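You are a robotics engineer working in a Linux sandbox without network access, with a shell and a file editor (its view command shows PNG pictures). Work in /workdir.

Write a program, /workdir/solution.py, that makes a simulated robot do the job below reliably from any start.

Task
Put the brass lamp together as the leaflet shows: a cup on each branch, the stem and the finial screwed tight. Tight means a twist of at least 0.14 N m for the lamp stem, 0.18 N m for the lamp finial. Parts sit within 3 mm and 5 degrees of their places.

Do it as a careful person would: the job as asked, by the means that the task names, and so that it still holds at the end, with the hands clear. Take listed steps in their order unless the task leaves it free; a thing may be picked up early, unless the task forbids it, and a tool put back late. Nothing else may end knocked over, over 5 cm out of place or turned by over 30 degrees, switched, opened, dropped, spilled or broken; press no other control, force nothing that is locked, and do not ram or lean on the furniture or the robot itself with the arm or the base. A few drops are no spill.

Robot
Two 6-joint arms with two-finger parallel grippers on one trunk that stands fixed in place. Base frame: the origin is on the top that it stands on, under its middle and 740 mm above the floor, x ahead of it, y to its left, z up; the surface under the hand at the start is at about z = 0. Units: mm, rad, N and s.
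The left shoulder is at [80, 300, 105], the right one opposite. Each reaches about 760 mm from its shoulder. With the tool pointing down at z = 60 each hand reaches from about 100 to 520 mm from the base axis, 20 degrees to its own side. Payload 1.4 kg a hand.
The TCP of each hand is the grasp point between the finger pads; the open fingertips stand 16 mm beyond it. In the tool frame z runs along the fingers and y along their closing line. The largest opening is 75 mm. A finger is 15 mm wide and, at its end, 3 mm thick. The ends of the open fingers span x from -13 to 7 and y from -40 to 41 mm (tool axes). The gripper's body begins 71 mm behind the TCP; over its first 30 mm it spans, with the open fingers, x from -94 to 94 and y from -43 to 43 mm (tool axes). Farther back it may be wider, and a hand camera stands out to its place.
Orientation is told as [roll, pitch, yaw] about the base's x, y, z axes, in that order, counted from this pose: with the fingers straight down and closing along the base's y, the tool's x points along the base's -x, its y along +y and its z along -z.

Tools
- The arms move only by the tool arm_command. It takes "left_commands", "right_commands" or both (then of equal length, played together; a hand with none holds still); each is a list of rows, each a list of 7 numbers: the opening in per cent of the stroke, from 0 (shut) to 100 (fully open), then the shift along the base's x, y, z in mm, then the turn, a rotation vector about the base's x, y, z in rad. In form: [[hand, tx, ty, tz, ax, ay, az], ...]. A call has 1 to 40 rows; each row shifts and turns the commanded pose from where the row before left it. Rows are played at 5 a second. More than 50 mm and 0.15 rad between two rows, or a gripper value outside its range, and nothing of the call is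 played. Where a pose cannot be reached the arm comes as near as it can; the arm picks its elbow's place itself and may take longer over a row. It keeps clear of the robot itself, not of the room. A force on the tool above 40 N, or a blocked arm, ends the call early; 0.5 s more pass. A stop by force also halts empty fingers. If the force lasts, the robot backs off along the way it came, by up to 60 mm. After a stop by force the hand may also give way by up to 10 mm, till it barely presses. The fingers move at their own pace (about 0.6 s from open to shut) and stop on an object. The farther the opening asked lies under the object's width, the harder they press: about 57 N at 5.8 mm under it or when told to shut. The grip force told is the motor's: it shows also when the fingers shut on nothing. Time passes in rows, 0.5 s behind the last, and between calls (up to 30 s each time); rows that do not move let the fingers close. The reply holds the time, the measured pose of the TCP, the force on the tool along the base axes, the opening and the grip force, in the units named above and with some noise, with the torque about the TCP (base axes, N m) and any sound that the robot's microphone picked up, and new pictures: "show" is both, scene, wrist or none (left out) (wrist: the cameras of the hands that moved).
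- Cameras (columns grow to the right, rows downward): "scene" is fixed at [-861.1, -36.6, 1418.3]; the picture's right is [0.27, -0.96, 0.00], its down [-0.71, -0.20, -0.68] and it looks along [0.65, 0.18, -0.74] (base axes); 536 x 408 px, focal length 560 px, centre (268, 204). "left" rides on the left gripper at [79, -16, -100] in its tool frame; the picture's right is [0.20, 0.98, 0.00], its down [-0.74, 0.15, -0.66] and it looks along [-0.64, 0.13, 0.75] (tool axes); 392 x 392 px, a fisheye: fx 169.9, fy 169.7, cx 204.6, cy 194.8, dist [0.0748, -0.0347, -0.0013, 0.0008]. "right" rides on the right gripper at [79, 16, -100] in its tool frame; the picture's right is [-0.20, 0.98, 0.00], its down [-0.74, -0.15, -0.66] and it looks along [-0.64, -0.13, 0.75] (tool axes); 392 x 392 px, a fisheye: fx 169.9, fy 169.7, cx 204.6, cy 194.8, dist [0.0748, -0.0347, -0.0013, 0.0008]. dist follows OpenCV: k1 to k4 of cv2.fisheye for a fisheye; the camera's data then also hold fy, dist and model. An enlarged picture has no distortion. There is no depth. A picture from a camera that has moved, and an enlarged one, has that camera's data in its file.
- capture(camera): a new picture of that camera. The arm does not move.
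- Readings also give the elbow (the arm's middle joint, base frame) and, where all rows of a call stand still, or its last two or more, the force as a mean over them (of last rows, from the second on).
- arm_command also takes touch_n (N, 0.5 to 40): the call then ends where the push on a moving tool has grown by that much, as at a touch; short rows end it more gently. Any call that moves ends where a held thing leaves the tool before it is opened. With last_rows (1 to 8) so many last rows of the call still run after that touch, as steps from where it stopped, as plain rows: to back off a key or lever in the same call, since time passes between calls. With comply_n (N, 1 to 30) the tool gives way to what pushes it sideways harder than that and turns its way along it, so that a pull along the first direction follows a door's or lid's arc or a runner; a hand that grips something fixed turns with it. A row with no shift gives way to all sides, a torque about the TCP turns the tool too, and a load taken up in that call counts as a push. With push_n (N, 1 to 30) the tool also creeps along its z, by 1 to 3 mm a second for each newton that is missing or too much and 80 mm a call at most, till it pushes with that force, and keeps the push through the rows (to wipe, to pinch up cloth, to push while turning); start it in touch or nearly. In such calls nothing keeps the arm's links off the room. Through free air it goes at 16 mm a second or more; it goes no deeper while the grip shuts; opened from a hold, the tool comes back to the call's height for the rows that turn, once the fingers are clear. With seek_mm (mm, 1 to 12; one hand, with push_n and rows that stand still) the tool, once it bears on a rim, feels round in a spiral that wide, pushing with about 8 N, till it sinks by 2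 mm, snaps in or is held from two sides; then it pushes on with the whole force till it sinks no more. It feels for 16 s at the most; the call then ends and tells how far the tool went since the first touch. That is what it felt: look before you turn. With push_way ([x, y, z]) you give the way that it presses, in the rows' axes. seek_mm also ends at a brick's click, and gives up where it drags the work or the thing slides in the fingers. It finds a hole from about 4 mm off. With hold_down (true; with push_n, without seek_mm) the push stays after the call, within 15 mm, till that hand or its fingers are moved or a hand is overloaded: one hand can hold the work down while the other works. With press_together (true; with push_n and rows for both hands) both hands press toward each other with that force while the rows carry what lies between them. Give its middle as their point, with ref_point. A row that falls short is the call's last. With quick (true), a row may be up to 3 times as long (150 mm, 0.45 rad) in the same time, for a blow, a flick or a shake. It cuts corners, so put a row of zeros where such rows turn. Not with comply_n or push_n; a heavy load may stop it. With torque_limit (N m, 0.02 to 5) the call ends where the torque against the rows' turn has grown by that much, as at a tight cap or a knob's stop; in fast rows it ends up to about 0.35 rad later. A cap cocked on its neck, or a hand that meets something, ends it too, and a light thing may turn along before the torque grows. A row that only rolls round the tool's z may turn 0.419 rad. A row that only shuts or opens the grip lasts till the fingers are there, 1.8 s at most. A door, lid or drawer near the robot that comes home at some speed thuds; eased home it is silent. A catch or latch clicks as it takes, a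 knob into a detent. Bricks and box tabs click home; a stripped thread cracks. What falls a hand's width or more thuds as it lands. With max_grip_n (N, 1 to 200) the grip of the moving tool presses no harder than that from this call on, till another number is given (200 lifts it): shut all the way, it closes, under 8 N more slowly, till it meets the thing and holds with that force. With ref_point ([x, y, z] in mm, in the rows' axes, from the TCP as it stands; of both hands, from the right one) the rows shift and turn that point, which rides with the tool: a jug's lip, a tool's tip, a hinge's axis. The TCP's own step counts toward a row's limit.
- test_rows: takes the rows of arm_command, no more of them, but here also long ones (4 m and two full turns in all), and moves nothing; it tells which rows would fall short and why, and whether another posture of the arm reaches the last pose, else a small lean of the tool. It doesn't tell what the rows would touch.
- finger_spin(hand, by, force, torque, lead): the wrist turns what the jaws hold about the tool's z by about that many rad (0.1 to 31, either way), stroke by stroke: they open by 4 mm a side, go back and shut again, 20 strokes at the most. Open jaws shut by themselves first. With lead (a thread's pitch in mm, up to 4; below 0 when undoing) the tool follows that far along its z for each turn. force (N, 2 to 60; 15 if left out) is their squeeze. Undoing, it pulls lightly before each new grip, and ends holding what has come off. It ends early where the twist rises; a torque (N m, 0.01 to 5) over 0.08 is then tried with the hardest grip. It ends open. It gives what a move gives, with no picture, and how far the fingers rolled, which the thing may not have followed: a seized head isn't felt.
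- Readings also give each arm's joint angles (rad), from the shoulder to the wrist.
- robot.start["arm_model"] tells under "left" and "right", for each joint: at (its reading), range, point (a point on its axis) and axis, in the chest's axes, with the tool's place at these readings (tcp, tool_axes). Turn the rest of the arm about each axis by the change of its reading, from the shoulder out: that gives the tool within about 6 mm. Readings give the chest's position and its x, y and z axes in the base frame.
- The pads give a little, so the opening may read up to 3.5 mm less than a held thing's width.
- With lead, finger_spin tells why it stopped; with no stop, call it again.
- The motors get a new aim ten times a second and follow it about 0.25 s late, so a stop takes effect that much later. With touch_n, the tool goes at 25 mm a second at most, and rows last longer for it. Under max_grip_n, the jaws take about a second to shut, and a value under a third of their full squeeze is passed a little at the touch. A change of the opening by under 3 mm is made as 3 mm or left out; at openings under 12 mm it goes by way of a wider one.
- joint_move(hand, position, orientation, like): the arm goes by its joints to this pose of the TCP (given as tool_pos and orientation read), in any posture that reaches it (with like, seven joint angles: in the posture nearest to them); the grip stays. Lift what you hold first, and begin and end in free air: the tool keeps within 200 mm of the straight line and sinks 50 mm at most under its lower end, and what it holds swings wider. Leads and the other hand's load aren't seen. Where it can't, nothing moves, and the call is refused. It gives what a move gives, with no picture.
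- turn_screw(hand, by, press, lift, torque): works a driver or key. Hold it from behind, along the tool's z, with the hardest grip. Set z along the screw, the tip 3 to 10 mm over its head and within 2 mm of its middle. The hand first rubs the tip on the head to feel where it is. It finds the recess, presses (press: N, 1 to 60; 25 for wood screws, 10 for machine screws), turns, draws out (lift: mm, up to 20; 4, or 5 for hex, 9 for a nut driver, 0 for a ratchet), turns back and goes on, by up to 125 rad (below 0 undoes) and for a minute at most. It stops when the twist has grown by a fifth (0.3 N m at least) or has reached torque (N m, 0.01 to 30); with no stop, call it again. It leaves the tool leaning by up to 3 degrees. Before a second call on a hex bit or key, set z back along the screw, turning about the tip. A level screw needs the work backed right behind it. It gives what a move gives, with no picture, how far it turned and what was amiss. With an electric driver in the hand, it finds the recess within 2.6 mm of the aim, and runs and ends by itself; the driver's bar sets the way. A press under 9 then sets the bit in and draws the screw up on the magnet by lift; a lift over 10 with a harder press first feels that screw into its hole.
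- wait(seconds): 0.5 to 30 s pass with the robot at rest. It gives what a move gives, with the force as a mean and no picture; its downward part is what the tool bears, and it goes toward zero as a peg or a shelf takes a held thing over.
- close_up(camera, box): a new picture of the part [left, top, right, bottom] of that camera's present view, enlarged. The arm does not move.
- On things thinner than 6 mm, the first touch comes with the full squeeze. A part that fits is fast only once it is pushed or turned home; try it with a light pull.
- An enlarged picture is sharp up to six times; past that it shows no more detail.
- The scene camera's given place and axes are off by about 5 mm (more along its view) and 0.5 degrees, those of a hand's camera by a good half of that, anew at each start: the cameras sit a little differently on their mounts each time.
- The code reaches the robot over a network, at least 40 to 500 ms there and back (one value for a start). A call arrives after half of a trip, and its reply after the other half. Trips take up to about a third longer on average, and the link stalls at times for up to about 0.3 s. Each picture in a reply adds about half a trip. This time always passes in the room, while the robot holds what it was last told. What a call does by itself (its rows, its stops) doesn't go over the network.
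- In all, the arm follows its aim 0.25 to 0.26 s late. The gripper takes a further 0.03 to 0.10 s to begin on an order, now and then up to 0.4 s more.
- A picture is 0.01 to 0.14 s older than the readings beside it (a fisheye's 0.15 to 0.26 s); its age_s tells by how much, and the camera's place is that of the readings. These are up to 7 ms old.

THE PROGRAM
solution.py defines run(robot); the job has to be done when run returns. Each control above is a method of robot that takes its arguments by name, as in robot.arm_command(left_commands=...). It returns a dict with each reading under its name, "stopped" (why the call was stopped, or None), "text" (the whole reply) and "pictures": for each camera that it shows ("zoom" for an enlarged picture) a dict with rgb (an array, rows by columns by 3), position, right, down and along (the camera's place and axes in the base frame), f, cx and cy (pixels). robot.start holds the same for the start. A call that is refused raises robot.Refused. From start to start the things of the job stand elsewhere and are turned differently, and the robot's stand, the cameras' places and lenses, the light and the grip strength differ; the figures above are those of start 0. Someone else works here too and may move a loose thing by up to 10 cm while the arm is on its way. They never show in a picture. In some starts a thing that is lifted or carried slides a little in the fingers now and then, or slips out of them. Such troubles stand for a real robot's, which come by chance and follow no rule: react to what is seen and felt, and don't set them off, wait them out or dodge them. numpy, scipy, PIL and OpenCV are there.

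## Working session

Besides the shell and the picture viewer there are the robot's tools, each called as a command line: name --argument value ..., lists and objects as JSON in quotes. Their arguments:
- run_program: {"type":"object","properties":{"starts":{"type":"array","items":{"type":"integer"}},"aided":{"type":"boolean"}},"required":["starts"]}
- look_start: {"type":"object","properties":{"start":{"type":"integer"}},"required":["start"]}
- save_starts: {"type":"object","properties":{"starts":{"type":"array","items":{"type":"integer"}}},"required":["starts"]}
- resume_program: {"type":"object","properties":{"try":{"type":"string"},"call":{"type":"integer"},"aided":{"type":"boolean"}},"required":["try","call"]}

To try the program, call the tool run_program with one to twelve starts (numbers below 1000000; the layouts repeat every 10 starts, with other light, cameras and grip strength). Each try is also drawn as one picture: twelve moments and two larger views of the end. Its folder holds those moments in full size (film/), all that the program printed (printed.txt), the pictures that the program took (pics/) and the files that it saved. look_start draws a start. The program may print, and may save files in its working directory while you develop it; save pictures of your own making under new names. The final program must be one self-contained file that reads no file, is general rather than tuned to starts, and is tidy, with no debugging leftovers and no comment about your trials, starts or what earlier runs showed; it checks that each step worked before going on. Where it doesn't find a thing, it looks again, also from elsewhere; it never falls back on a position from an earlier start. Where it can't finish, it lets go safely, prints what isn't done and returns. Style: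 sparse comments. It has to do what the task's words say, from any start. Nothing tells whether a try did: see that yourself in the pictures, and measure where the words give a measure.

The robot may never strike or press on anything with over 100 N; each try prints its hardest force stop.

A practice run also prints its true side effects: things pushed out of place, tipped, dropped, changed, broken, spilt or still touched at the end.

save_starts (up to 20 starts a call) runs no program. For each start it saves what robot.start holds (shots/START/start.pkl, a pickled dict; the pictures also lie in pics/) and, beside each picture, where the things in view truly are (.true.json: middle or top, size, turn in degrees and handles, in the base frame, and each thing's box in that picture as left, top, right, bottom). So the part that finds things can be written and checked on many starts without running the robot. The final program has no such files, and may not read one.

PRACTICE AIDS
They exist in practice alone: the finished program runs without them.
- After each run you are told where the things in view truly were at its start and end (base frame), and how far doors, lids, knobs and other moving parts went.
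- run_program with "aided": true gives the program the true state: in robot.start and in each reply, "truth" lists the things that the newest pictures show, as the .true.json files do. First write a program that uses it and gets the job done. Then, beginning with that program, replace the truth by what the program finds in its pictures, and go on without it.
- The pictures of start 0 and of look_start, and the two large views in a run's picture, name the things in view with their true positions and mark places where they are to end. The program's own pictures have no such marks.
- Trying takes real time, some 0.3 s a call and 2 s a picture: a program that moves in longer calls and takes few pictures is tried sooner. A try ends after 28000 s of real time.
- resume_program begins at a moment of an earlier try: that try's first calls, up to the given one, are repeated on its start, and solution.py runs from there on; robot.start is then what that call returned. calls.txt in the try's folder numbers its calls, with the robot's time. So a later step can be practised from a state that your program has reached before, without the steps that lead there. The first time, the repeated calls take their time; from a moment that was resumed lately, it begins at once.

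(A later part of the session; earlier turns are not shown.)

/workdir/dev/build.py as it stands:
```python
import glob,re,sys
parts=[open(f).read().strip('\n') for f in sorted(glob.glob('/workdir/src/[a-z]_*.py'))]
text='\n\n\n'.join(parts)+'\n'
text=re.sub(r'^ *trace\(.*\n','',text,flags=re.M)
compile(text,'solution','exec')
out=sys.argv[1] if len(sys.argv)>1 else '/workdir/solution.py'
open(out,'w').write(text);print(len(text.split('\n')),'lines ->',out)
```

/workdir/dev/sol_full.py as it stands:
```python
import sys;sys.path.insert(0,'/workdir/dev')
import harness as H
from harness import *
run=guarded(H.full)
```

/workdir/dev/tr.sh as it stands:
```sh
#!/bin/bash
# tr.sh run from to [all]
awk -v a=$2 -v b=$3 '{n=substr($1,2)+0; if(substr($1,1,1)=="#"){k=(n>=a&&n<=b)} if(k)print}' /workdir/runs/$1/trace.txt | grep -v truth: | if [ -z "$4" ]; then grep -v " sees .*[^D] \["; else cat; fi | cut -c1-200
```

View /workdir/runs/043_start142/film.png

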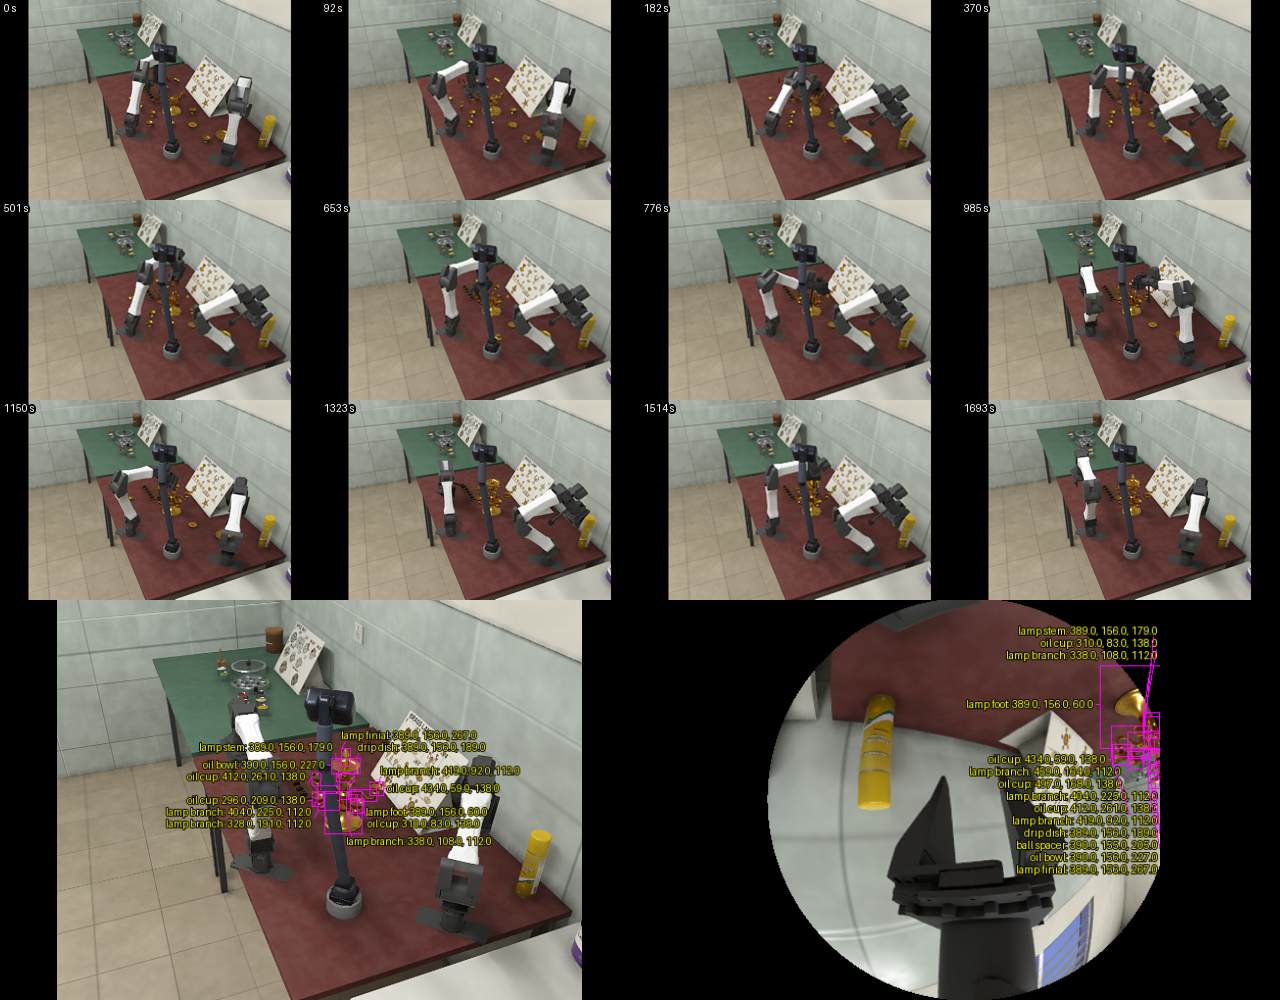

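```bash
cd /workdir/dev; cut -c1-900 dry_a.txt | sed -e 's/ cup:[0-9]*//g' -e 's/ bra:[0-9]*//g'
```

```text
1002 OK 91s CALl bra(754,429>340,-163)[7]:-4 | bra[22]:22 RAKElbra(542,190) RAKElbra(499,200) Rbra[7]:1 CALr Rbra[7]:1 ste(227,133>245,320):26 ste:25 l:arc130,w29 dis:18 spa:22 bow:23 fin(642,622>291,440):22 fin:26 l:arc110,w26
1003 OK 42s CALl cup(531,170>220,-20):28 | bra[22]:22 bra[22]:22 bra[22]:20 ste(738,298>140,30):18 ste:22 l:arc130,w29 dis:22 spa:22 bow:23 fin(662,349>335,446):25 fin:26 l:arc110,w26
1004 OK 42s CALl RAKElbra(784,356) | bra[22]:20 bra[22]:19 bra[22]:18 ste(655,518>220,-95):14 ste:24 l:arc130,w29 dis:22 spa:22 bow:23 fin[23]:21 l:arc110,w26
1005 OK 37s CALl RAKElfin(753,347) | bra[22]:22 bra[22]:20 ste(653,516>195,0):11 ste:22 l:arc130,w29 dis:20 spa:21 bow:23 fin(708,344>135,-14):13 fin:24 l:arc110,w26
1006 OK 45s CALl | bra[22]:22 bra[22]:22 Rcup:28 CALr Rcup:28 Rcup:28 Rcup:25 ste:18 l:arc130,w29 Rdis:22 spa(432,109>380,500):21 spa:22 Rbow:23 fin:26 l:arc110,w26
1007 OK 48s CALl | bra[22]:22 ste:17 l:arc130,w29 dis:22 spa:22 bow:23 fin[23]:18 l:arc110,w26
1008 OK 60s CALl cup(398,99>220,20):28 | bra[22]:22 ste:23 l:arc130,w29 dis:22 spa(232,195>300,580):22 spa:22 bow:23 fin(449,258>266,555):24 fin:26 l:arc100,w26
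1009 OK 37s CALl | bra[22]:23 bra[22]:19 bra[22]:17 ste:19 l:arc119,w29 dis:22 spa:22 bow:23 fin:17 l:arc100,w26
1010 OK 56s CALl | bra[22]:19 !<no free path> Rcup:24 CALr Rcup:24 ste:26 l:arc130,w29 dis:21 spa:22 bow:23 fin(734,324>255,506)[58]:8 fin:26 l:arc100,w26
1011 OK 41s CALl dis(334,304>260,500):20 RAKElbra(749,522) | bra[22]:22 bra[22]:17 ste(460,541>10,-100):26 ste:25 l:arc119,w29 dis:22 spa:20 bow:23 fin:20 l:arc100,w26
1012 OK 40s CALl | bra[22]:22 ste(691,236>375,360):16 ste:25 l:arc119,w29 dis:20 spa:22 bow:23 fin:20 l:arc100,w26
1013 OK 56s CALl spa(647,198>100,20):23 RAKElbra(761,441) RAKElfin(732,562) RAKElbra(613,717) | bra[22]:21 bra[22]:18 bra(728,412>400,583)[22]:17 ste(617,282>360,480):22 ste:25 l:arc130,w29 dis:22 spa:21 bow:23 fin(690,546>320,460)[23]:9 fin[23]:25 l:arc100,w26
1014 OK 46s CALl | bra(550,184>142,-3):20 Rbra:28 CALr Rbra:28 Rcup:28 ste:25 l:arc130,w29 dis:17 spa:19 bow:23 fin[23]:21 l:arc110,w26
1015 OK 37s CALl dis(311,281>360,-20):19 RAKElbra(749,396) | bra[22]:19 bra[22]:19 bra[22]:19 ste(567,593>240,-140):17 ste:26 l:arc130,w29 dis:22 spa:22 bow:23 fin(668,486>135,-54):16 fin:25 l:arc110,w26
1016 OK 47s CALl | Rcup:27 CALr Rcup:27 ste(448,434>460,400):26 ste:26 l:arc130,w29 dis:22 spa:22 Rbow:17 fin:26 l:arc110,w26
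1017 OK 144s CALl | bra[22]:19 Rbra:25 CALr Rbra:25 Rcup:27 Rcup:27 !<no free path> !<no free path> cup(-105,-54>380,500):22 !<no free path> cup(-105,-54>60,-80):18 !<no free path> cup(-105,-54>380,500):21 !<no free path> cup(-105,-54>60,-80):9 !<no free path> cup(-105,-54>60,-80):0 !<no free path> cup(-105,-54>60,-80):-9 !<no free path> cup(-105,-54>380,500):19 !<no free path> cup(-105,-54>60,-80):-18 !<no free path> cup(-105,-54>380,500):17 cup(-105,-54>380,500):19 cup(-105,-54>60,-80):-18 ste(236,175>420,505):17 !<no free path> ste(240,178>395,480):18 ste:25 l:arc119,w29 dis:22 spa:22 bow:23 fin(650,314>314,495):15 fin:25 l:arc100,w26
1018 OK 51s CALl bra(646,585>202,37)[7]:-2 | bra[22]:22 ste:18 l:arc119,w29 dis:22 spa:22 bow:23 fin(643,445>231,580):20 fin:25 l:arc100,w26
1019 OK 33s CALl | bra[22]:20 ste:20 l:arc130,w29 dis:18 spa:19 bow:23 fin:18 l:arc100,w26
1020 OK 49s CALl | bra[22]:22 bra[22]:21 bra(752,328>300,503)[22]:4 ste:20 l:arc119,w29 dis:21 spa:22 bow:23 fin(615,281>315,534):24 fin:25 l:arc100,w26
1021 OK 35s CALl RAKElbra(663,599) | bra[22]:22 bra[22]:21 ste(592,304>335,460):16 ste:25 l:arc119,w29 dis:21 spa:21 bow:23 fin(729,302>275,506):18 fin:26 l:arc100,w26
1022 OK 111s CALl ste(729,334>400,-280)[7]:-9 fin(721,473>94,85):4 | bra[22]:19 Rcup:16 CALr Rcup:16 ste:26 l:arc130,w29 dis:22 spa(348,56>360,460):18 !<no free path> spa(348,56>360,460):21 spa:22 bow:23 fin[23]:9 l:arc110,w26
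1023 OK 62s CALl fin(660,215>335,486):19 bra(712,604>360,-323)[22]:-2 | bra[22]:19 ste(398,309>280,-35):15 !<no free path> ste(399,310>400,35):23 ste:25 l:arc130,w29 dis:22 spa:22 bow:23 fin:26 l:arc110,w26
1024 OK 49s CALl RAKElfin(800,283) RAKElfin(760,262) | ste(688,502>380,460):16 ste:26 l:arc130,w29 dis:22 spa:19 bow:21 fin(716,265>365,494)[23]:14 fin:22 l:arc100,w26
1025 OK 37s CALl | bra[22]:23 bra[22]:20 bra[22]:19 ste(660,443>175,40):15 ste:25 l:arc119,w29 dis:20 spa:21 bow:23 fin:24 l:arc100,w26
1026 OK 56s CALl | bra[22]:23 bra[22]:20 Rcup:28 CALr Rcup:28 ste(380,148>160,-45):13 ste:21 l:arc119,w29 dis:22 spa:22 Rbow:22 fin:25 r:arc110,w26
1027 OK 50s CALl RAKElbra(768,343) | bra[22]:22 bra[22]:9 Rcup:27 CALr Rcup:27 ste(482,239>120,-135):19 Rste:26 l:arc110,w29 dis:21 spa:16 bow:23 fin(654,579>275,486):23 fin:25 r:arc100,w26
1028 OK 39s CALl RAKElfin(714,580) | bra[22]:21 bra[22]:15 ste:19 l:arc119,w29 dis:21 spa:22 bow(320,92>260,560):19 bow:23 fin(670,586>246,555):12 fin:25 l:arc100,w26
1029 OK 39s CALl | ste(681,520>205,380):10 ste:25 l:arc130,w29 dis(353,23>100,-20):19 dis:20 spa:22 bow:23 fin(669,285>345,546):17 fin:25 l:arc100,w26
1030 OK 46s CALl | bra[22]:22 ste:20 l:arc110,w29 dis(100,139>340,520):20 dis:22 spa:22 bow:23 fin(415,247>300,451):20 fin:25 l:arc90,w26
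1031 OK 34s CALl RAKElbra(792,372) | bra[22]:17 bra[22]:15 ste:22 l:arc130,w29 dis:20 spa:22 bow:23 fin:20 l:arc110,w26
```

```bash
cd /workdir/runs/043_start142; ls; grep -n -i "reach\|left the tool" calls.txt | cut -c1-260 | head; wc -l calls.txt; head -c 600 calls.txt; ls pics | head -5
```

```text
calls.txt
film
film.png
pics
printed.txt
solution.py
1397 calls.txt
1 2.5 s arm_command
2 2.6 s capture
3 5.2 s arm_command
4 5.3 s capture
5 5.6 s capture
6 6.2 s close_up
7 6.3 s close_up
8 6.4 s close_up
9 6.5 s close_up
10 6.7 s close_up
11 6.8 s close_up
12 7.8 s close_up
13 8.6 s close_up
14 10.1 s close_up
15 10.8 s close_up
16 11.7 s close_up
17 12.5 s close_up
18 13.4 s close_up
19 14.6 s close_up
20 15.6 s close_up
21 16.4 s close_up
22 17.2 s close_up
23 17.8 s close_up
24 18.4 s close_up
25 18.6 s close_up
26 19.2 s close_up
27 19.6 s close_up
28 19.7 s close_up
29 19.9 s close_up
30 20.1 s close_up
31 21.2 s close_up
32 21.4 s close_up
33 22.6 s c000_left.json
000_left.png
000_right.json
000_right.png
000_scene.json
```

```bash
cd /workdir; cp dev/sol_full.py solution.py; pkill -f dry2.py; tail -n +31 dev/dry_a.txt | cut -c1-600 | sed -e 's/ cup:[0-9]*//g' -e 's/ bra:[0-9]*//g'
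```

```text
1032 OK 37s CALl RAKElfin(723,546) fin(682,531>95,6)[58]:5 | bra[22]:22 bra[22]:22 bra[22]:22 ste(640,311>300,-40):26 ste:26 l:arc119,w29 dis:22 spa:22 bow:23 fin:25 l:arc100,w26
```

run_program --starts '[142,150,151,152,153,154,155,157,158,159]' --aided true

```text
start 142: the program ran to its end; ended at 1510 s after 1246 calls; force stops 0; side effects: none; picture: runs/044_start142/film.png
truly, at the start (base frame, mm): lamp foot middle [389.0, 156.0, 60.0], turned -137.0 degrees; lamp branch middle [796.0, 356.0, 21.0], turned 41.0 degrees; oil cup middle [230.0, 98.0, 16.0], turned 23.0 degrees; lamp branch middle [333.0, 360.0, 21.0], turned 20.0 degrees; oil cup middle [179.0, 227.0, 16.0], turned -7.0 degrees; lamp branch middle [576.0, 158.0, 21.0], turned 150.0 degrees; oil cup middle [181.0, -152.0, 16.0], turned -161.0 degrees; oil cup middle [432.0, 15.0, 16.0], turned 38.0 degrees; lamp branch middle [446.0, 287.0, 21.0], turned 113.0 degrees; oil cup middle [286.0, 257.0, 16.0], turned 97.0 degrees; drip dish middle [295.0, -29.0, 5.0], turned 180.0 degrees; ball spacer middle [406.0, 488.0, 11.0], turned -175.0 degrees; oil bowl middle [266.0, -239.0, 11.0], turned 81.0 degrees; lamp stem middle [690.0, 349.0, 14.0], turned -113.0 degrees; lamp finial middle [806.0, 266.0, 13.0], turned -18.0 degrees; furniture polish can middle [276.0, -474.0, 98.0], turned -135.0 degrees
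truly, at the end (base frame, mm): lamp foot middle [390.0, 156.0, 60.0], turned -138.0 degrees; lamp branch middle [460.0, 163.0, 112.0], turned 6.0 degrees; oil cup middle [434.0, 58.0, 138.0], turned 70.0 degrees; lamp branch middle [404.0, 225.0, 112.0], turned 78.0 degrees; oil cup middle [297.0, 209.0, 138.0], turned -48.0 degrees; lamp branch middle [329.0, 191.0, 112.0], turned 150.0 degrees; oil cup middle [412.0, 261.0, 138.0], turned -89.0 degrees; lamp branch middle [419.0, 92.0, 112.0], turned -66.0 degrees; oil cup middle [311.0, 83.0, 138.0], turned 29.0 degrees; lamp branch middle [337.0, 108.0, 112.0], turned -138.0 degrees; oil cup middle [497.0, 168.0, 138.0], turned 140.0 degrees; drip dish middle [389.0, 156.0, 189.0], turned -152.0 degrees; ball spacer middle [390.0, 155.0, 205.0], turned 129.0 degrees; oil bowl middle [390.0, 156.0, 227.0], turned 135.0 degrees; lamp stem middle [390.0, 156.0, 179.0], turned 69.0 degrees; lamp finial middle [390.0, 156.0, 267.0], turned 3.0 degrees
calls 1246 time 1510 real 1487 cpu 128; #523 stopped in row 5 (left hand): the held thing left the tool; the commanded pose is now the measured one; #930 the bowl is not where it was; The lamp is assembled.

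start 150: the program ran to its end; ended at 1702 s after 1153 calls; force stops 0; side effects: none; picture: runs/044_start150/film.png
truly, at the start (base frame, mm): lamp foot middle [308.0, 136.0, 60.0], turned -49.0 degrees; lamp branch middle [548.0, 587.0, 21.0], turned 178.0 degrees; oil cup middle [133.0, 213.0, 16.0], turned 168.0 degrees; lamp branch middle [466.0, 520.0, 21.0], turned 7.0 degrees; oil cup middle [82.0, 129.0, 16.0], turned 149.0 degrees; lamp branch middle [743.0, 301.0, 21.0], turned -32.0 degrees; oil cup middle [1.0, 158.0, 16.0], turned 125.0 degrees; lamp branch middle [493.0, 162.0, 21.0], turned 145.0 degrees; oil cup middle [268.0, 323.0, 16.0], turned 103.0 degrees; lamp branch middle [406.0, 261.0, 21.0], turned -14.0 degrees; oil cup middle [216.0, 4.0, 16.0], turned 156.0 degrees; drip dish middle [253.0, -74.0, 5.0], turned -59.0 degrees; ball spacer middle [619.0, 288.0, 11.0], turned -93.0 degrees; oil bowl middle [100.0, -123.0, 11.0], turned 107.0 degrees; lamp stem middle [326.0, -46.0, 15.0], turned -147.0 degrees; lamp finial middle [668.0, 524.0, 13.0], turned -32.0 degrees
truly, at the end (base frame, mm): lamp foot middle [307.0, 136.0, 60.0], turned -50.0 degrees; lamp branch middle [302.0, 206.0, 112.0], turned 94.0 degrees; oil cup middle [204.0, 161.0, 138.0], turned -180.0 degrees; lamp branch middle [270.0, 76.0, 112.0], turned -122.0 degrees; oil cup middle [251.0, 44.0, 138.0], turned 152.0 degrees; lamp branch middle [353.0, 82.0, 112.0], turned -50.0 degrees; oil cup middle [300.0, 243.0, 138.0], turned -86.0 degrees; lamp branch middle [239.0, 153.0, 112.0], turned 166.0 degrees; oil cup middle [378.0, 54.0, 138.0], turned 37.0 degrees; lamp branch middle [373.0, 162.0, 112.0], turned 22.0 degrees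; oil cup middle [407.0, 176.0, 138.0], turned 121.0 degrees; drip dish middle [308.0, 135.0, 189.0], turned -28.0 degrees; ball spacer middle [308.0, 135.0, 205.0], turned -134.0 degrees; oil bowl middle [308.0, 135.0, 227.0], turned 168.0 degrees; lamp stem middle [307.0, 136.0, 179.0], turned 121.0 degrees; lamp finial middle [307.0, 136.0, 267.0], turned -50.0 degrees
calls 1153 time 1697 real 1522 cpu 99; The lamp is assembled.

start 151: the program ran to its end; ended at 1693 s after 1226 calls; force stops 0; side effects: none; picture: runs/044_start151/film.png
truly, at the start (base frame, mm): lamp foot middle [394.0, 198.0, 60.0], turned 35.0 degrees; lamp branch middle [422.0, 603.0, 21.0], turned 58.0 degrees; oil cup middle [-80.0, 120.0, 16.0], turned -152.0 degrees; lamp branch middle [532.0, 228.0, 21.0], turned 132.0 degrees; oil cup middle [207.0, 312.0, 16.0], turned 102.0 degrees; lamp branch middle [293.0, 430.0, 21.0], turned -180.0 degrees; oil cup middle [84.0, -128.0, 16.0], turned 40.0 degrees; lamp branch middle [497.0, 686.0, 21.0], turned -22.0 degrees; oil cup middle [223.0, 172.0, 16.0], turned 141.0 degrees; lamp branch middle [690.0, 283.0, 21.0], turned -50.0 degrees; oil cup middle [76.0, 159.0, 16.0], turned 65.0 degrees; drip dish middle [146.0, 224.0, 5.0], turned -121.0 degrees; ball spacer middle [351.0, 328.0, 11.0], turned -4.0 degrees; oil bowl middle [255.0, -11.0, 11.0], turned -112.0 degrees; lamp stem middle [431.0, 76.0, 14.0], turned 42.0 degrees; lamp finial middle [674.0, 535.0, 13.0], turned -148.0 degrees
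truly, at the end (base frame, mm): lamp foot middle [394.0, 198.0, 60.0], turned 35.0 degrees; lamp branch middle [452.0, 238.0, 112.0], turned 35.0 degrees; oil cup middle [480.0, 133.0, 138.0], turned -176.0 degrees; lamp branch middle [324.0, 199.0, 112.0], turned 179.0 degrees; oil cup middle [359.0, 96.0, 138.0], turned 26.0 degrees; lamp branch middle [374.0, 265.0, 112.0], turned 107.0 degrees; oil cup middle [287.0, 200.0, 138.0], turned 106.0 degrees; lamp branch middle [371.0, 131.0, 112.0], turned -109.0 degrees; oil cup middle [482.0, 260.0, 138.0], turned 131.0 degrees; lamp branch middle [450.0, 155.0, 112.0], turned -37.0 degrees; oil cup middle [363.0, 300.0, 138.0], turned -101.0 degrees; drip dish middle [394.0, 198.0, 189.0], turned -81.0 degrees; ball spacer middle [395.0, 197.0, 205.0], turned 38.0 degrees; oil bowl middle [395.0, 198.0, 227.0], turned -70.0 degrees; lamp stem middle [394.0, 198.0, 179.0], turned 99.0 degrees; lamp finial middle [394.0, 198.0, 267.0], turned 76.0 degrees
calls 1226 time 1693 real 1572 cpu 148; #149 stopped in row 7 (left hand): the held thing left the tool; the commanded pose is now the measured one; #349 stopped in row 6 (left hand): the held thing left the tool; the commanded pose is now the measured one; #550 no free path; #783 the dish is not where it was; #795 the dish is not where it was; The lamp is assembled.

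start 152: the program ran to its end; ended at 1488 s after 1087 calls; force stops 0; side effects: none; picture: runs/044_start152/film.png
truly, at the start (base frame, mm): lamp foot middle [389.0, 156.0, 60.0], turned -137.0 degrees; lamp branch middle [796.0, 356.0, 21.0], turned 41.0 degrees; oil cup middle [230.0, 98.0, 16.0], turned 23.0 degrees; lamp branch middle [333.0, 360.0, 21.0], turned 20.0 degrees; oil cup middle [179.0, 227.0, 16.0], turned -7.0 degrees; lamp branch middle [576.0, 158.0, 21.0], turned 150.0 degrees; oil cup middle [181.0, -152.0, 16.0], turned -161.0 degrees; lamp branch middle [663.0, 507.0, 21.0], turned -67.0 degrees; oil cup middle [432.0, 15.0, 16.0], turned 38.0 degrees; lamp branch middle [446.0, 287.0, 21.0], turned 113.0 degrees; oil cup middle [286.0, 257.0, 16.0], turned 97.0 degrees; drip dish middle [295.0, -29.0, 5.0], turned 180.0 degrees; ball spacer middle [406.0, 488.0, 11.0], turned -175.0 degrees; oil bowl middle [266.0, -239.0, 11.0], turned 81.0 degrees; lamp stem middle [690.0, 349.0, 14.0], turned -113.0 degrees; lamp finial middle [806.0, 266.0, 13.0], turned -18.0 degrees
truly, at the end (base frame, mm): lamp foot middle [389.0, 156.0, 60.0], turned -138.0 degrees; lamp branch middle [459.0, 164.0, 112.0], turned 6.0 degrees; oil cup middle [435.0, 58.0, 138.0], turned 39.0 degrees; lamp branch middle [404.0, 225.0, 112.0], turned 78.0 degrees; oil cup middle [412.0, 261.0, 138.0], turned -31.0 degrees; lamp branch middle [328.0, 191.0, 112.0], turned 150.0 degrees; oil cup middle [296.0, 210.0, 138.0], turned -108.0 degrees; lamp branch middle [419.0, 92.0, 112.0], turned -66.0 degrees; oil cup middle [310.0, 84.0, 138.0], turned 19.0 degrees; lamp branch middle [337.0, 109.0, 112.0], turned -138.0 degrees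; oil cup middle [497.0, 168.0, 138.0], turned 134.0 degrees; drip dish middle [390.0, 156.0, 189.0], turned -148.0 degrees; ball spacer middle [389.0, 155.0, 205.0], turned 131.0 degrees; oil bowl middle [390.0, 155.0, 227.0], turned 131.0 degrees; lamp stem middle [389.0, 156.0, 179.0], turned 68.0 degrees; lamp finial middle [389.0, 156.0, 267.0], turned -53.0 degrees
calls 1087 time 1485 real 1440 cpu 102; The lamp is assembled.

start 153: the program ran to its end; ended at 1483 s after 1112 calls; force stops 0; side effects: none; picture: runs/044_start153/film.png
truly, at the start (base frame, mm): lamp foot middle [437.0, 208.0, 60.0], turned 131.0 degrees; lamp branch middle [435.0, 518.0, 21.0], turned -107.0 degrees; oil cup middle [127.0, 80.0, 16.0], turned -47.0 degrees; lamp branch middle [772.0, 394.0, 21.0], turned 146.0 degrees; oil cup middle [429.0, 6.0, 16.0], turned 128.0 degrees; lamp branch middle [740.0, 250.0, 21.0], turned 91.0 degrees; oil cup middle [30.0, 126.0, 16.0], turned 13.0 degrees; lamp branch middle [332.0, 267.0, 21.0], turned -144.0 degrees; oil cup middle [183.0, 136.0, 16.0], turned 63.0 degrees; lamp branch middle [595.0, 280.0, 9.0], turned -167.0 degrees; oil cup middle [239.0, 94.0, 16.0], turned -44.0 degrees; drip dish middle [127.0, -117.0, 5.0], turned -103.0 degrees; ball spacer middle [386.0, 370.0, 11.0], turned -149.0 degrees; oil bowl middle [258.0, -171.0, 11.0], turned 148.0 degrees; lamp stem middle [337.0, 135.0, 14.0], turned -45.0 degrees; lamp finial middle [586.0, 121.0, 13.0], turned -58.0 degrees
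truly, at the end (base frame, mm): lamp foot middle [437.0, 208.0, 60.0], turned 131.0 degrees; lamp branch middle [373.0, 180.0, 112.0], turned -157.0 degrees; oil cup middle [338.0, 166.0, 138.0], turned 3.0 degrees; lamp branch middle [391.0, 261.0, 112.0], turned 131.0 degrees; oil cup middle [542.0, 184.0, 138.0], turned 158.0 degrees; lamp branch middle [473.0, 269.0, 112.0], turned 59.0 degrees; oil cup middle [446.0, 102.0, 138.0], turned 56.0 degrees; lamp branch middle [443.0, 138.0, 112.0], turned -85.0 degrees; oil cup middle [367.0, 289.0, 138.0], turned 105.0 degrees; lamp branch middle [506.0, 192.0, 112.0], turned -13.0 degrees; oil cup middle [493.0, 301.0, 138.0], turned 8.0 degrees; drip dish middle [437.0, 209.0, 189.0], turned -23.0 degrees; ball spacer middle [437.0, 209.0, 205.0], turned -180.0 degrees; oil bowl middle [437.0, 209.0, 227.0], turned -161.0 degrees; lamp stem middle [437.0, 208.0, 179.0], turned 142.0 degrees; lamp finial middle [437.0, 208.0, 267.0], turned 69.0 degrees
calls 1112 time 1480 real 1396 cpu 89; #696 the dish has moved; #702 the dish has moved; #725 stopped in row 1 (left hand): the held thing left the tool; the commanded pose is now the measured one; The lamp is assembled.

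start 154: the program ran to its end; ended at 1675 s after 1066 calls; force stops 0; side effects: none; picture: runs/044_start154/film.png
truly, at the start (base frame, mm): lamp foot middle [410.0, 156.0, 60.0], turned -135.0 degrees; lamp branch middle [761.0, 364.0, 21.0], turned 141.0 degrees; oil cup middle [268.0, 168.0, 16.0], turned -120.0 degrees; lamp branch middle [662.0, 557.0, 21.0], turned 123.0 degrees; oil cup middle [200.0, -144.0, 16.0], turned -149.0 degrees; lamp branch middle [519.0, 485.0, 21.0], turned -35.0 degrees; oil cup middle [207.0, 235.0, 16.0], turned -72.0 degrees; lamp branch middle [564.0, 154.0, 21.0], turned -42.0 degrees; oil cup middle [490.0, 37.0, 16.0], turned -65.0 degrees; lamp branch middle [252.0, 334.0, 21.0], turned -14.0 degrees; oil cup middle [251.0, -1.0, 16.0], turned 158.0 degrees; drip dish middle [338.0, 256.0, 5.0], turned -28.0 degrees; ball spacer middle [420.0, 487.0, 11.0], turned 59.0 degrees; oil bowl middle [321.0, -226.0, 11.0], turned 125.0 degrees; lamp stem middle [482.0, 243.0, 16.0], turned 113.0 degrees; lamp finial middle [663.0, 269.0, 13.0], turned 142.0 degrees
truly, at the end (base frame, mm): lamp foot middle [409.0, 156.0, 60.0], turned -136.0 degrees; lamp branch middle [440.0, 93.0, 112.0], turned -64.0 degrees; oil cup middle [515.0, 171.0, 138.0], turned -154.0 degrees; lamp branch middle [422.0, 225.0, 112.0], turned 80.0 degrees; oil cup middle [428.0, 262.0, 138.0], turned -80.0 degrees; lamp branch middle [479.0, 166.0, 112.0], turned 8.0 degrees; oil cup middle [331.0, 81.0, 138.0], turned -124.0 degrees; lamp branch middle [358.0, 107.0, 112.0], turned -136.0 degrees; oil cup middle [315.0, 206.0, 138.0], turned -72.0 degrees; lamp branch middle [347.0, 189.0, 112.0], turned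 152.0 degrees; oil cup middle [457.0, 59.0, 138.0], turned -175.0 degrees; drip dish middle [410.0, 156.0, 189.0], turned 46.0 degrees; ball spacer middle [409.0, 156.0, 205.0], turned 2.0 degrees; oil bowl middle [409.0, 155.0, 227.0], turned 158.0 degrees; lamp stem middle [409.0, 156.0, 179.0], turned -151.0 degrees; lamp finial middle [409.0, 156.0, 267.0], turned 56.0 degrees
calls 1066 time 1671 real 1557 cpu 115; #722 the spacer is not where it was; The lamp is assembled.

start 155: the program ran to its end; ended at 1536 s after 1049 calls; force stops 0; side effects: none; picture: runs/044_start155/film.png
truly, at the start (base frame, mm): lamp foot middle [382.0, 190.0, 60.0], turned -138.0 degrees; lamp branch middle [703.0, 477.0, 21.0], turned -128.0 degrees; oil cup middle [486.0, 56.0, 16.0], turned -71.0 degrees; lamp branch middle [320.0, 344.0, 21.0], turned -33.0 degrees; oil cup middle [295.0, 3.0, 16.0], turned 52.0 degrees; lamp branch middle [494.0, 243.0, 21.0], turned -40.0 degrees; oil cup middle [110.0, 133.0, 16.0], turned 123.0 degrees; lamp branch middle [530.0, 455.0, 34.0], turned -109.0 degrees; oil cup middle [249.0, 269.0, 16.0], turned 35.0 degrees; lamp branch middle [620.0, 373.0, 21.0], turned -134.0 degrees; oil cup middle [122.0, -66.0, 16.0], turned 128.0 degrees; drip dish middle [250.0, 142.0, 5.0], turned -140.0 degrees; ball spacer middle [557.0, 130.0, 11.0], turned -76.0 degrees; oil bowl middle [177.0, 35.0, 11.0], turned 36.0 degrees; lamp stem middle [419.0, 493.0, 14.0], turned 5.0 degrees; lamp finial middle [800.0, 355.0, 13.0], turned -137.0 degrees
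truly, at the end (base frame, mm): lamp foot middle [382.0, 190.0, 60.0], turned -138.0 degrees; lamp branch middle [329.0, 143.0, 112.0], turned -138.0 degrees; oil cup middle [290.0, 245.0, 138.0], turned -80.0 degrees; lamp branch middle [396.0, 259.0, 112.0], turned 78.0 degrees; oil cup middle [425.0, 92.0, 138.0], turned 66.0 degrees; lamp branch middle [452.0, 197.0, 112.0], turned 6.0 degrees; oil cup middle [302.0, 119.0, 138.0], turned 133.0 degrees; lamp branch middle [410.0, 126.0, 112.0], turned -66.0 degrees; oil cup middle [489.0, 201.0, 138.0], turned 76.0 degrees; lamp branch middle [321.0, 226.0, 112.0], turned 150.0 degrees; oil cup middle [405.0, 295.0, 138.0], turned -147.0 degrees; drip dish middle [381.0, 190.0, 189.0], turned -149.0 degrees; ball spacer middle [382.0, 190.0, 205.0], turned -122.0 degrees; oil bowl middle [382.0, 190.0, 227.0], turned 79.0 degrees; lamp stem middle [382.0, 190.0, 179.0], turned 176.0 degrees; lamp finial middle [382.0, 190.0, 267.0], turned 101.0 degrees
calls 1049 time 1531 real 1488 cpu 94; #168 the branch has moved; #512 the stem has moved; The lamp is assembled.

start 157: the program ran to its end; ended at 1361 s after 1120 calls; force stops 0; side effects: none; picture: runs/044_start157/film.png
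truly, at the start (base frame, mm): lamp foot middle [339.0, 156.0, 60.0], turned -135.0 degrees; lamp branch middle [565.0, 420.0, 33.0], turned -157.0 degrees; oil cup middle [297.0, 270.0, 16.0], turned -46.0 degrees; lamp branch middle [306.0, 468.0, 21.0], turned 16.0 degrees; oil cup middle [109.0, -62.0, 16.0], turned -65.0 degrees; lamp branch middle [707.0, 249.0, 21.0], turned -53.0 degrees; oil cup middle [124.0, 173.0, 16.0], turned 162.0 degrees; lamp branch middle [210.0, 234.0, 21.0], turned 98.0 degrees; oil cup middle [397.0, 1.0, 16.0], turned -178.0 degrees; lamp branch middle [563.0, 190.0, 21.0], turned 98.0 degrees; oil cup middle [154.0, 20.0, 16.0], turned -54.0 degrees; drip dish middle [288.0, -65.0, 5.0], turned 128.0 degrees; ball spacer middle [479.0, 132.0, 11.0], turned -94.0 degrees; oil bowl middle [308.0, -226.0, 11.0], turned 46.0 degrees; lamp stem middle [586.0, 306.0, 14.0], turned 11.0 degrees; lamp finial middle [445.0, 217.0, 13.0], turned 102.0 degrees
truly, at the end (base frame, mm): lamp foot middle [339.0, 156.0, 60.0], turned -135.0 degrees; lamp branch middle [277.0, 188.0, 112.0], turned 153.0 degrees; oil cup middle [446.0, 172.0, 138.0], turned -69.0 degrees; lamp branch middle [371.0, 93.0, 112.0], turned -63.0 degrees; oil cup middle [263.0, 80.0, 138.0], turned -36.0 degrees; lamp branch middle [409.0, 167.0, 112.0], turned 9.0 degrees; oil cup middle [244.0, 205.0, 138.0], turned 159.0 degrees; lamp branch middle [350.0, 225.0, 112.0], turned 81.0 degrees; oil cup middle [356.0, 262.0, 138.0], turned -133.0 degrees; lamp branch middle [289.0, 106.0, 112.0], turned -135.0 degrees; oil cup middle [388.0, 60.0, 138.0], turned -18.0 degrees; drip dish middle [339.0, 156.0, 189.0], turned 161.0 degrees; ball spacer middle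 [340.0, 155.0, 205.0], turned -15.0 degrees; oil bowl middle [340.0, 155.0, 227.0], turned 76.0 degrees; lamp stem middle [339.0, 156.0, 179.0], turned -179.0 degrees; lamp finial middle [339.0, 156.0, 267.0], turned 34.0 degrees
calls 1120 time 1361 real 1335 cpu 106; #163 the branch has moved; The lamp is assembled.

start 158: the program ran to its end; ended at 1406 s after 1057 calls; force stops 0; side effects: none; picture: runs/044_start158/film.png
truly, at the start (base frame, mm): lamp foot middle [344.0, 216.0, 60.0], turned 137.0 degrees; lamp branch middle [652.0, 345.0, 21.0], turned 66.0 degrees; oil cup middle [192.0, 261.0, 16.0], turned -113.0 degrees; lamp branch middle [373.0, 353.0, 21.0], turned 132.0 degrees; oil cup middle [-34.0, 148.0, 16.0], turned -26.0 degrees; lamp branch middle [449.0, 302.0, 21.0], turned 39.0 degrees; oil cup middle [140.0, -12.0, 16.0], turned 55.0 degrees; lamp branch middle [615.0, 607.0, 21.0], turned -64.0 degrees; oil cup middle [162.0, 131.0, 16.0], turned 170.0 degrees; lamp branch middle [180.0, 377.0, 21.0], turned 114.0 degrees; oil cup middle [197.0, -104.0, 16.0], turned -78.0 degrees; drip dish middle [518.0, 270.0, 5.0], turned 71.0 degrees; ball spacer middle [281.0, 307.0, 11.0], turned -102.0 degrees; oil bowl middle [276.0, 57.0, 11.0], turned 51.0 degrees; lamp stem middle [386.0, 38.0, 14.0], turned -122.0 degrees; lamp finial middle [274.0, 435.0, 13.0], turned -2.0 degrees
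truly, at the end (base frame, mm): lamp foot middle [344.0, 217.0, 60.0], turned 137.0 degrees; lamp branch middle [374.0, 281.0, 112.0], turned 65.0 degrees; oil cup middle [250.0, 164.0, 138.0], turned -82.0 degrees; lamp branch middle [293.0, 265.0, 112.0], turned 137.0 degrees; oil cup middle [451.0, 203.0, 138.0], turned 50.0 degrees; lamp branch middle [414.0, 208.0, 112.0], turned -7.0 degrees; oil cup middle [267.0, 291.0, 138.0], turned 130.0 degrees; lamp branch middle [358.0, 148.0, 112.0], turned -79.0 degrees; oil cup middle [390.0, 314.0, 138.0], turned -154.0 degrees; lamp branch middle [283.0, 183.0, 112.0], turned -151.0 degrees; oil cup middle [365.0, 111.0, 138.0], turned -36.0 degrees; drip dish middle [344.0, 217.0, 189.0], turned 84.0 degrees; ball spacer middle [345.0, 216.0, 205.0], turned -173.0 degrees; oil bowl middle [345.0, 217.0, 227.0], turned 73.0 degrees; lamp stem middle [344.0, 217.0, 179.0], turned 171.0 degrees; lamp finial middle [344.0, 217.0, 267.0], turned 29.0 degrees
calls 1057 time 1403 real 1395 cpu 88; The lamp is assembled.

start 159: the program ran to its end; ended at 1533 s after 1045 calls; force stops 0; side effects: none; picture: runs/044_start159/film.png
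truly, at the start (base frame, mm): lamp foot middle [365.0, 209.0, 60.0], turned 38.0 degrees; lamp branch middle [599.0, 278.0, 21.0], turned 52.0 degrees; oil cup middle [398.0, 79.0, 16.0], turned -53.0 degrees; lamp branch middle [648.0, 492.0, 21.0], turned 140.0 degrees; oil cup middle [22.0, -115.0, 16.0], turned 21.0 degrees; lamp branch middle [306.0, 396.0, 21.0], turned -46.0 degrees; oil cup middle [106.0, -25.0, 16.0], turned -73.0 degrees; lamp branch middle [212.0, 341.0, 21.0], turned -41.0 degrees; oil cup middle [219.0, -12.0, 16.0], turned 123.0 degrees; lamp branch middle [713.0, 387.0, 21.0], turned 32.0 degrees; oil cup middle [-11.0, 129.0, 16.0], turned -47.0 degrees; drip dish middle [530.0, 165.0, 5.0], turned 82.0 degrees; ball spacer middle [340.0, 12.0, 11.0], turned 65.0 degrees; oil bowl middle [295.0, -229.0, 11.0], turned -124.0 degrees; lamp stem middle [214.0, 208.0, 14.0], turned 144.0 degrees; lamp finial middle [624.0, 208.0, 13.0], turned 129.0 degrees
truly, at the end (base frame, mm): lamp foot middle [365.0, 209.0, 60.0], turned 38.0 degrees; lamp branch middle [423.0, 170.0, 112.0], turned -34.0 degrees; oil cup middle [258.0, 205.0, 138.0], turned -179.0 degrees; lamp branch middle [340.0, 275.0, 112.0], turned 110.0 degrees; oil cup middle [328.0, 310.0, 138.0], turned 77.0 degrees; lamp branch middle [294.0, 206.0, 112.0], turned -178.0 degrees; oil cup middle [335.0, 106.0, 138.0], turned -118.0 degrees; lamp branch middle [345.0, 142.0, 112.0], turned -106.0 degrees; oil cup middle [453.0, 149.0, 138.0], turned -176.0 degrees; lamp branch middle [420.0, 253.0, 112.0], turned 38.0 degrees; oil cup middle [449.0, 276.0, 138.0], turned 38.0 degrees; drip dish middle [365.0, 209.0, 189.0], turned 140.0 degrees; ball spacer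 middle [365.0, 209.0, 205.0], turned 86.0 degrees; oil bowl middle [365.0, 210.0, 227.0], turned -84.0 degrees; lamp stem middle [365.0, 209.0, 179.0], turned 173.0 degrees; lamp finial middle [365.0, 209.0, 267.0], turned 27.0 degrees
calls 1045 time 1533 real 1453 cpu 93; The lamp is assembled.
```

```bash
cd /workdir/dev; ./tr.sh 044_start153 688 745 | cut -c1-190 | head -60; echo; ./tr.sh 044_start151 775 810 | cut -c1-190 | head -40
```

```text
#696 Trouble: the dish has moved
#698 --- checkpoint 698 t=887 cpu=71
#698 scores [[27.0]]
#698 carry left dish [  99. -140.   19.] to [435. 201. 185.] True 27.4 59
#702 Trouble: the dish has moved
#704 --- checkpoint 704 t=893 cpu=71
#704 scores [[21.0]]
#704 carry left dish [  87. -163.    5.] to [435. 201. 185.] True 20.9 59
#717 gripped 59 57.7
#723 in hand [ -2.11  -1.44 -22.85   0.32  -0.53   2.14] 49.0 [ 0.2 -0.6 -2. ]
#725    stopped: stopped in row 1 (left hand): the held thing left the tool; the commanded pose is now the measured one
#725 Trouble: stopped in row 1 (left hand): the held thing left the tool; the commanded pose is now the measured one
#731 audit stem [435. 202. 179.] True [ 0.57 -0.07  0.01]
#732 audit cup [365. 283. 138.] True [ 0.95 -0.19  0.01]
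#733 audit cup [541. 178. 139.] True [0.68 0.28 0.  ]
#734 audit cup [491. 294. 138.] True [ 0.22 -0.47  0.01]
#735 audit cup [336. 159. 138.] True [ 0.58 -0.41  0.  ]
#736 audit cup [444.  94. 138.] True [ 0.57 -0.56  0.  ]
#736 --- checkpoint 736 t=914 cpu=73
#738  [356] identify 85.0 -160.0 4.0 dish0 0.95(q0.69 s0.86) dish1 0.73(q0.64 s0.86) spacer0 0.38(q0.28 s0.79)
#739 --- checkpoint 739 t=914 cpu=74
#739 scores [[21.0]]
#739 carry left dish [  85. -161.    5.] to [435. 202. 185.] True 21.0 59

#776 --- checkpoint 776 t=1014 cpu=115
#776 scores [[-30]]
#776 carry left dish [144. 220.   5.] to [100.  20.   0.] False 15.8 59
#783 Trouble: the dish is not where it was
#785 --- checkpoint 785 t=1027 cpu=118
#787  [381] identify 209.0 256.0 29.0 finial0 0.40(q0.30 s0.57) finial0 0.40(q0.30 s0.57) spacer0 0.39(q0.44 s0.52)
#787  [382] identify 224.0 255.0 11.0 dish3p 0.71(q0.79 s0.39) dish4p 0.54(q0.78 s0.38) dish4p 0.54(q0.78 s0.38)
#788 --- checkpoint 788 t=1027 cpu=120
#788 scores [[23.0]]
#788 carry left dish [224. 255.  11.] to [393. 192. 184.] True 22.6 59
#795 Trouble: the dish is not where it was
#797 doubt cup [360. 294. 138.] 0.37977632805219014
#803 --- checkpoint 803 t=1048 cpu=122
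#805  [393] identify 226.0 250.0 3.0 dish0 1.12(q0.81 s1.03) dish1 0.96(q0.82 s1.06)
#806 --- checkpoint 806 t=1048 cpu=123
#806 scores [[20.0]]
#806 carry left dish [226. 249.   5.] to [393. 192. 184.] True 19.9 59
```

```bash
cd /workdir && cp dev/built_2.py solution.py && cmp dev/built_2.py solution.py && wc -l solution.py && python -m py_compile solution.py && grep -nE "open\(|truth|pickle|imwrite|\.save\(|start [0-9]|trial|debug" solution.py | head -20; head -40 solution.py
```

```text
2623 solution.py
921:    def open(self, opening):
1292:    foot, saved, seen, good = world.foot, world.belief.save(), [arm.q], 0
1305:                saved, good = world.belief.save(), 0
1598:        arm.open(max(stop.opening(g, leg.i), arm.width + 6))
1690:    arm.open(arm.width + PLAY - 2)
1789:        arm.open(opening)
2531:            arm.open(arm.width + PLAY)
"""Assembles the brass lamp: branches, cups, stem, drip dish, spacer, bowl, finial."""
import cv2
import numpy as np
from scipy.optimize import least_squares, linear_sum_assignment
from scipy.sparse.csgraph import dijkstra
from scipy.spatial import ConvexHull, cKDTree
from scipy.spatial.distance import cdist
from scipy.spatial.transform import Rotation

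DEG = np.pi / 180
EX, EY, EZ = np.eye(3)


# ---------------------------------------------------------------- poses

def rot(vector):
    return cv2.Rodrigues(np.asarray(vector, float))[0]


def rotvec(matrix):
    return Rotation.from_matrix(matrix[:3, :3]).as_rotvec()


def rx(a):
    c, s = np.cos(a), np.sin(a)
    return np.array([[1, 0, 0], [0, c, -s], [0, s, c]])


def ry(a):
    c, s = np.cos(a), np.sin(a)
    return np.array([[c, 0, s], [0, 1, 0], [-s, 0, c]])


def rz(a):
    c, s = np.cos(a), np.sin(a)
    return np.array([[c, -s, 0], [s, c, 0], [0, 0, 1]])


def pose(R=None, p=(0, 0, 0)):
    T = np.eye(4)
```

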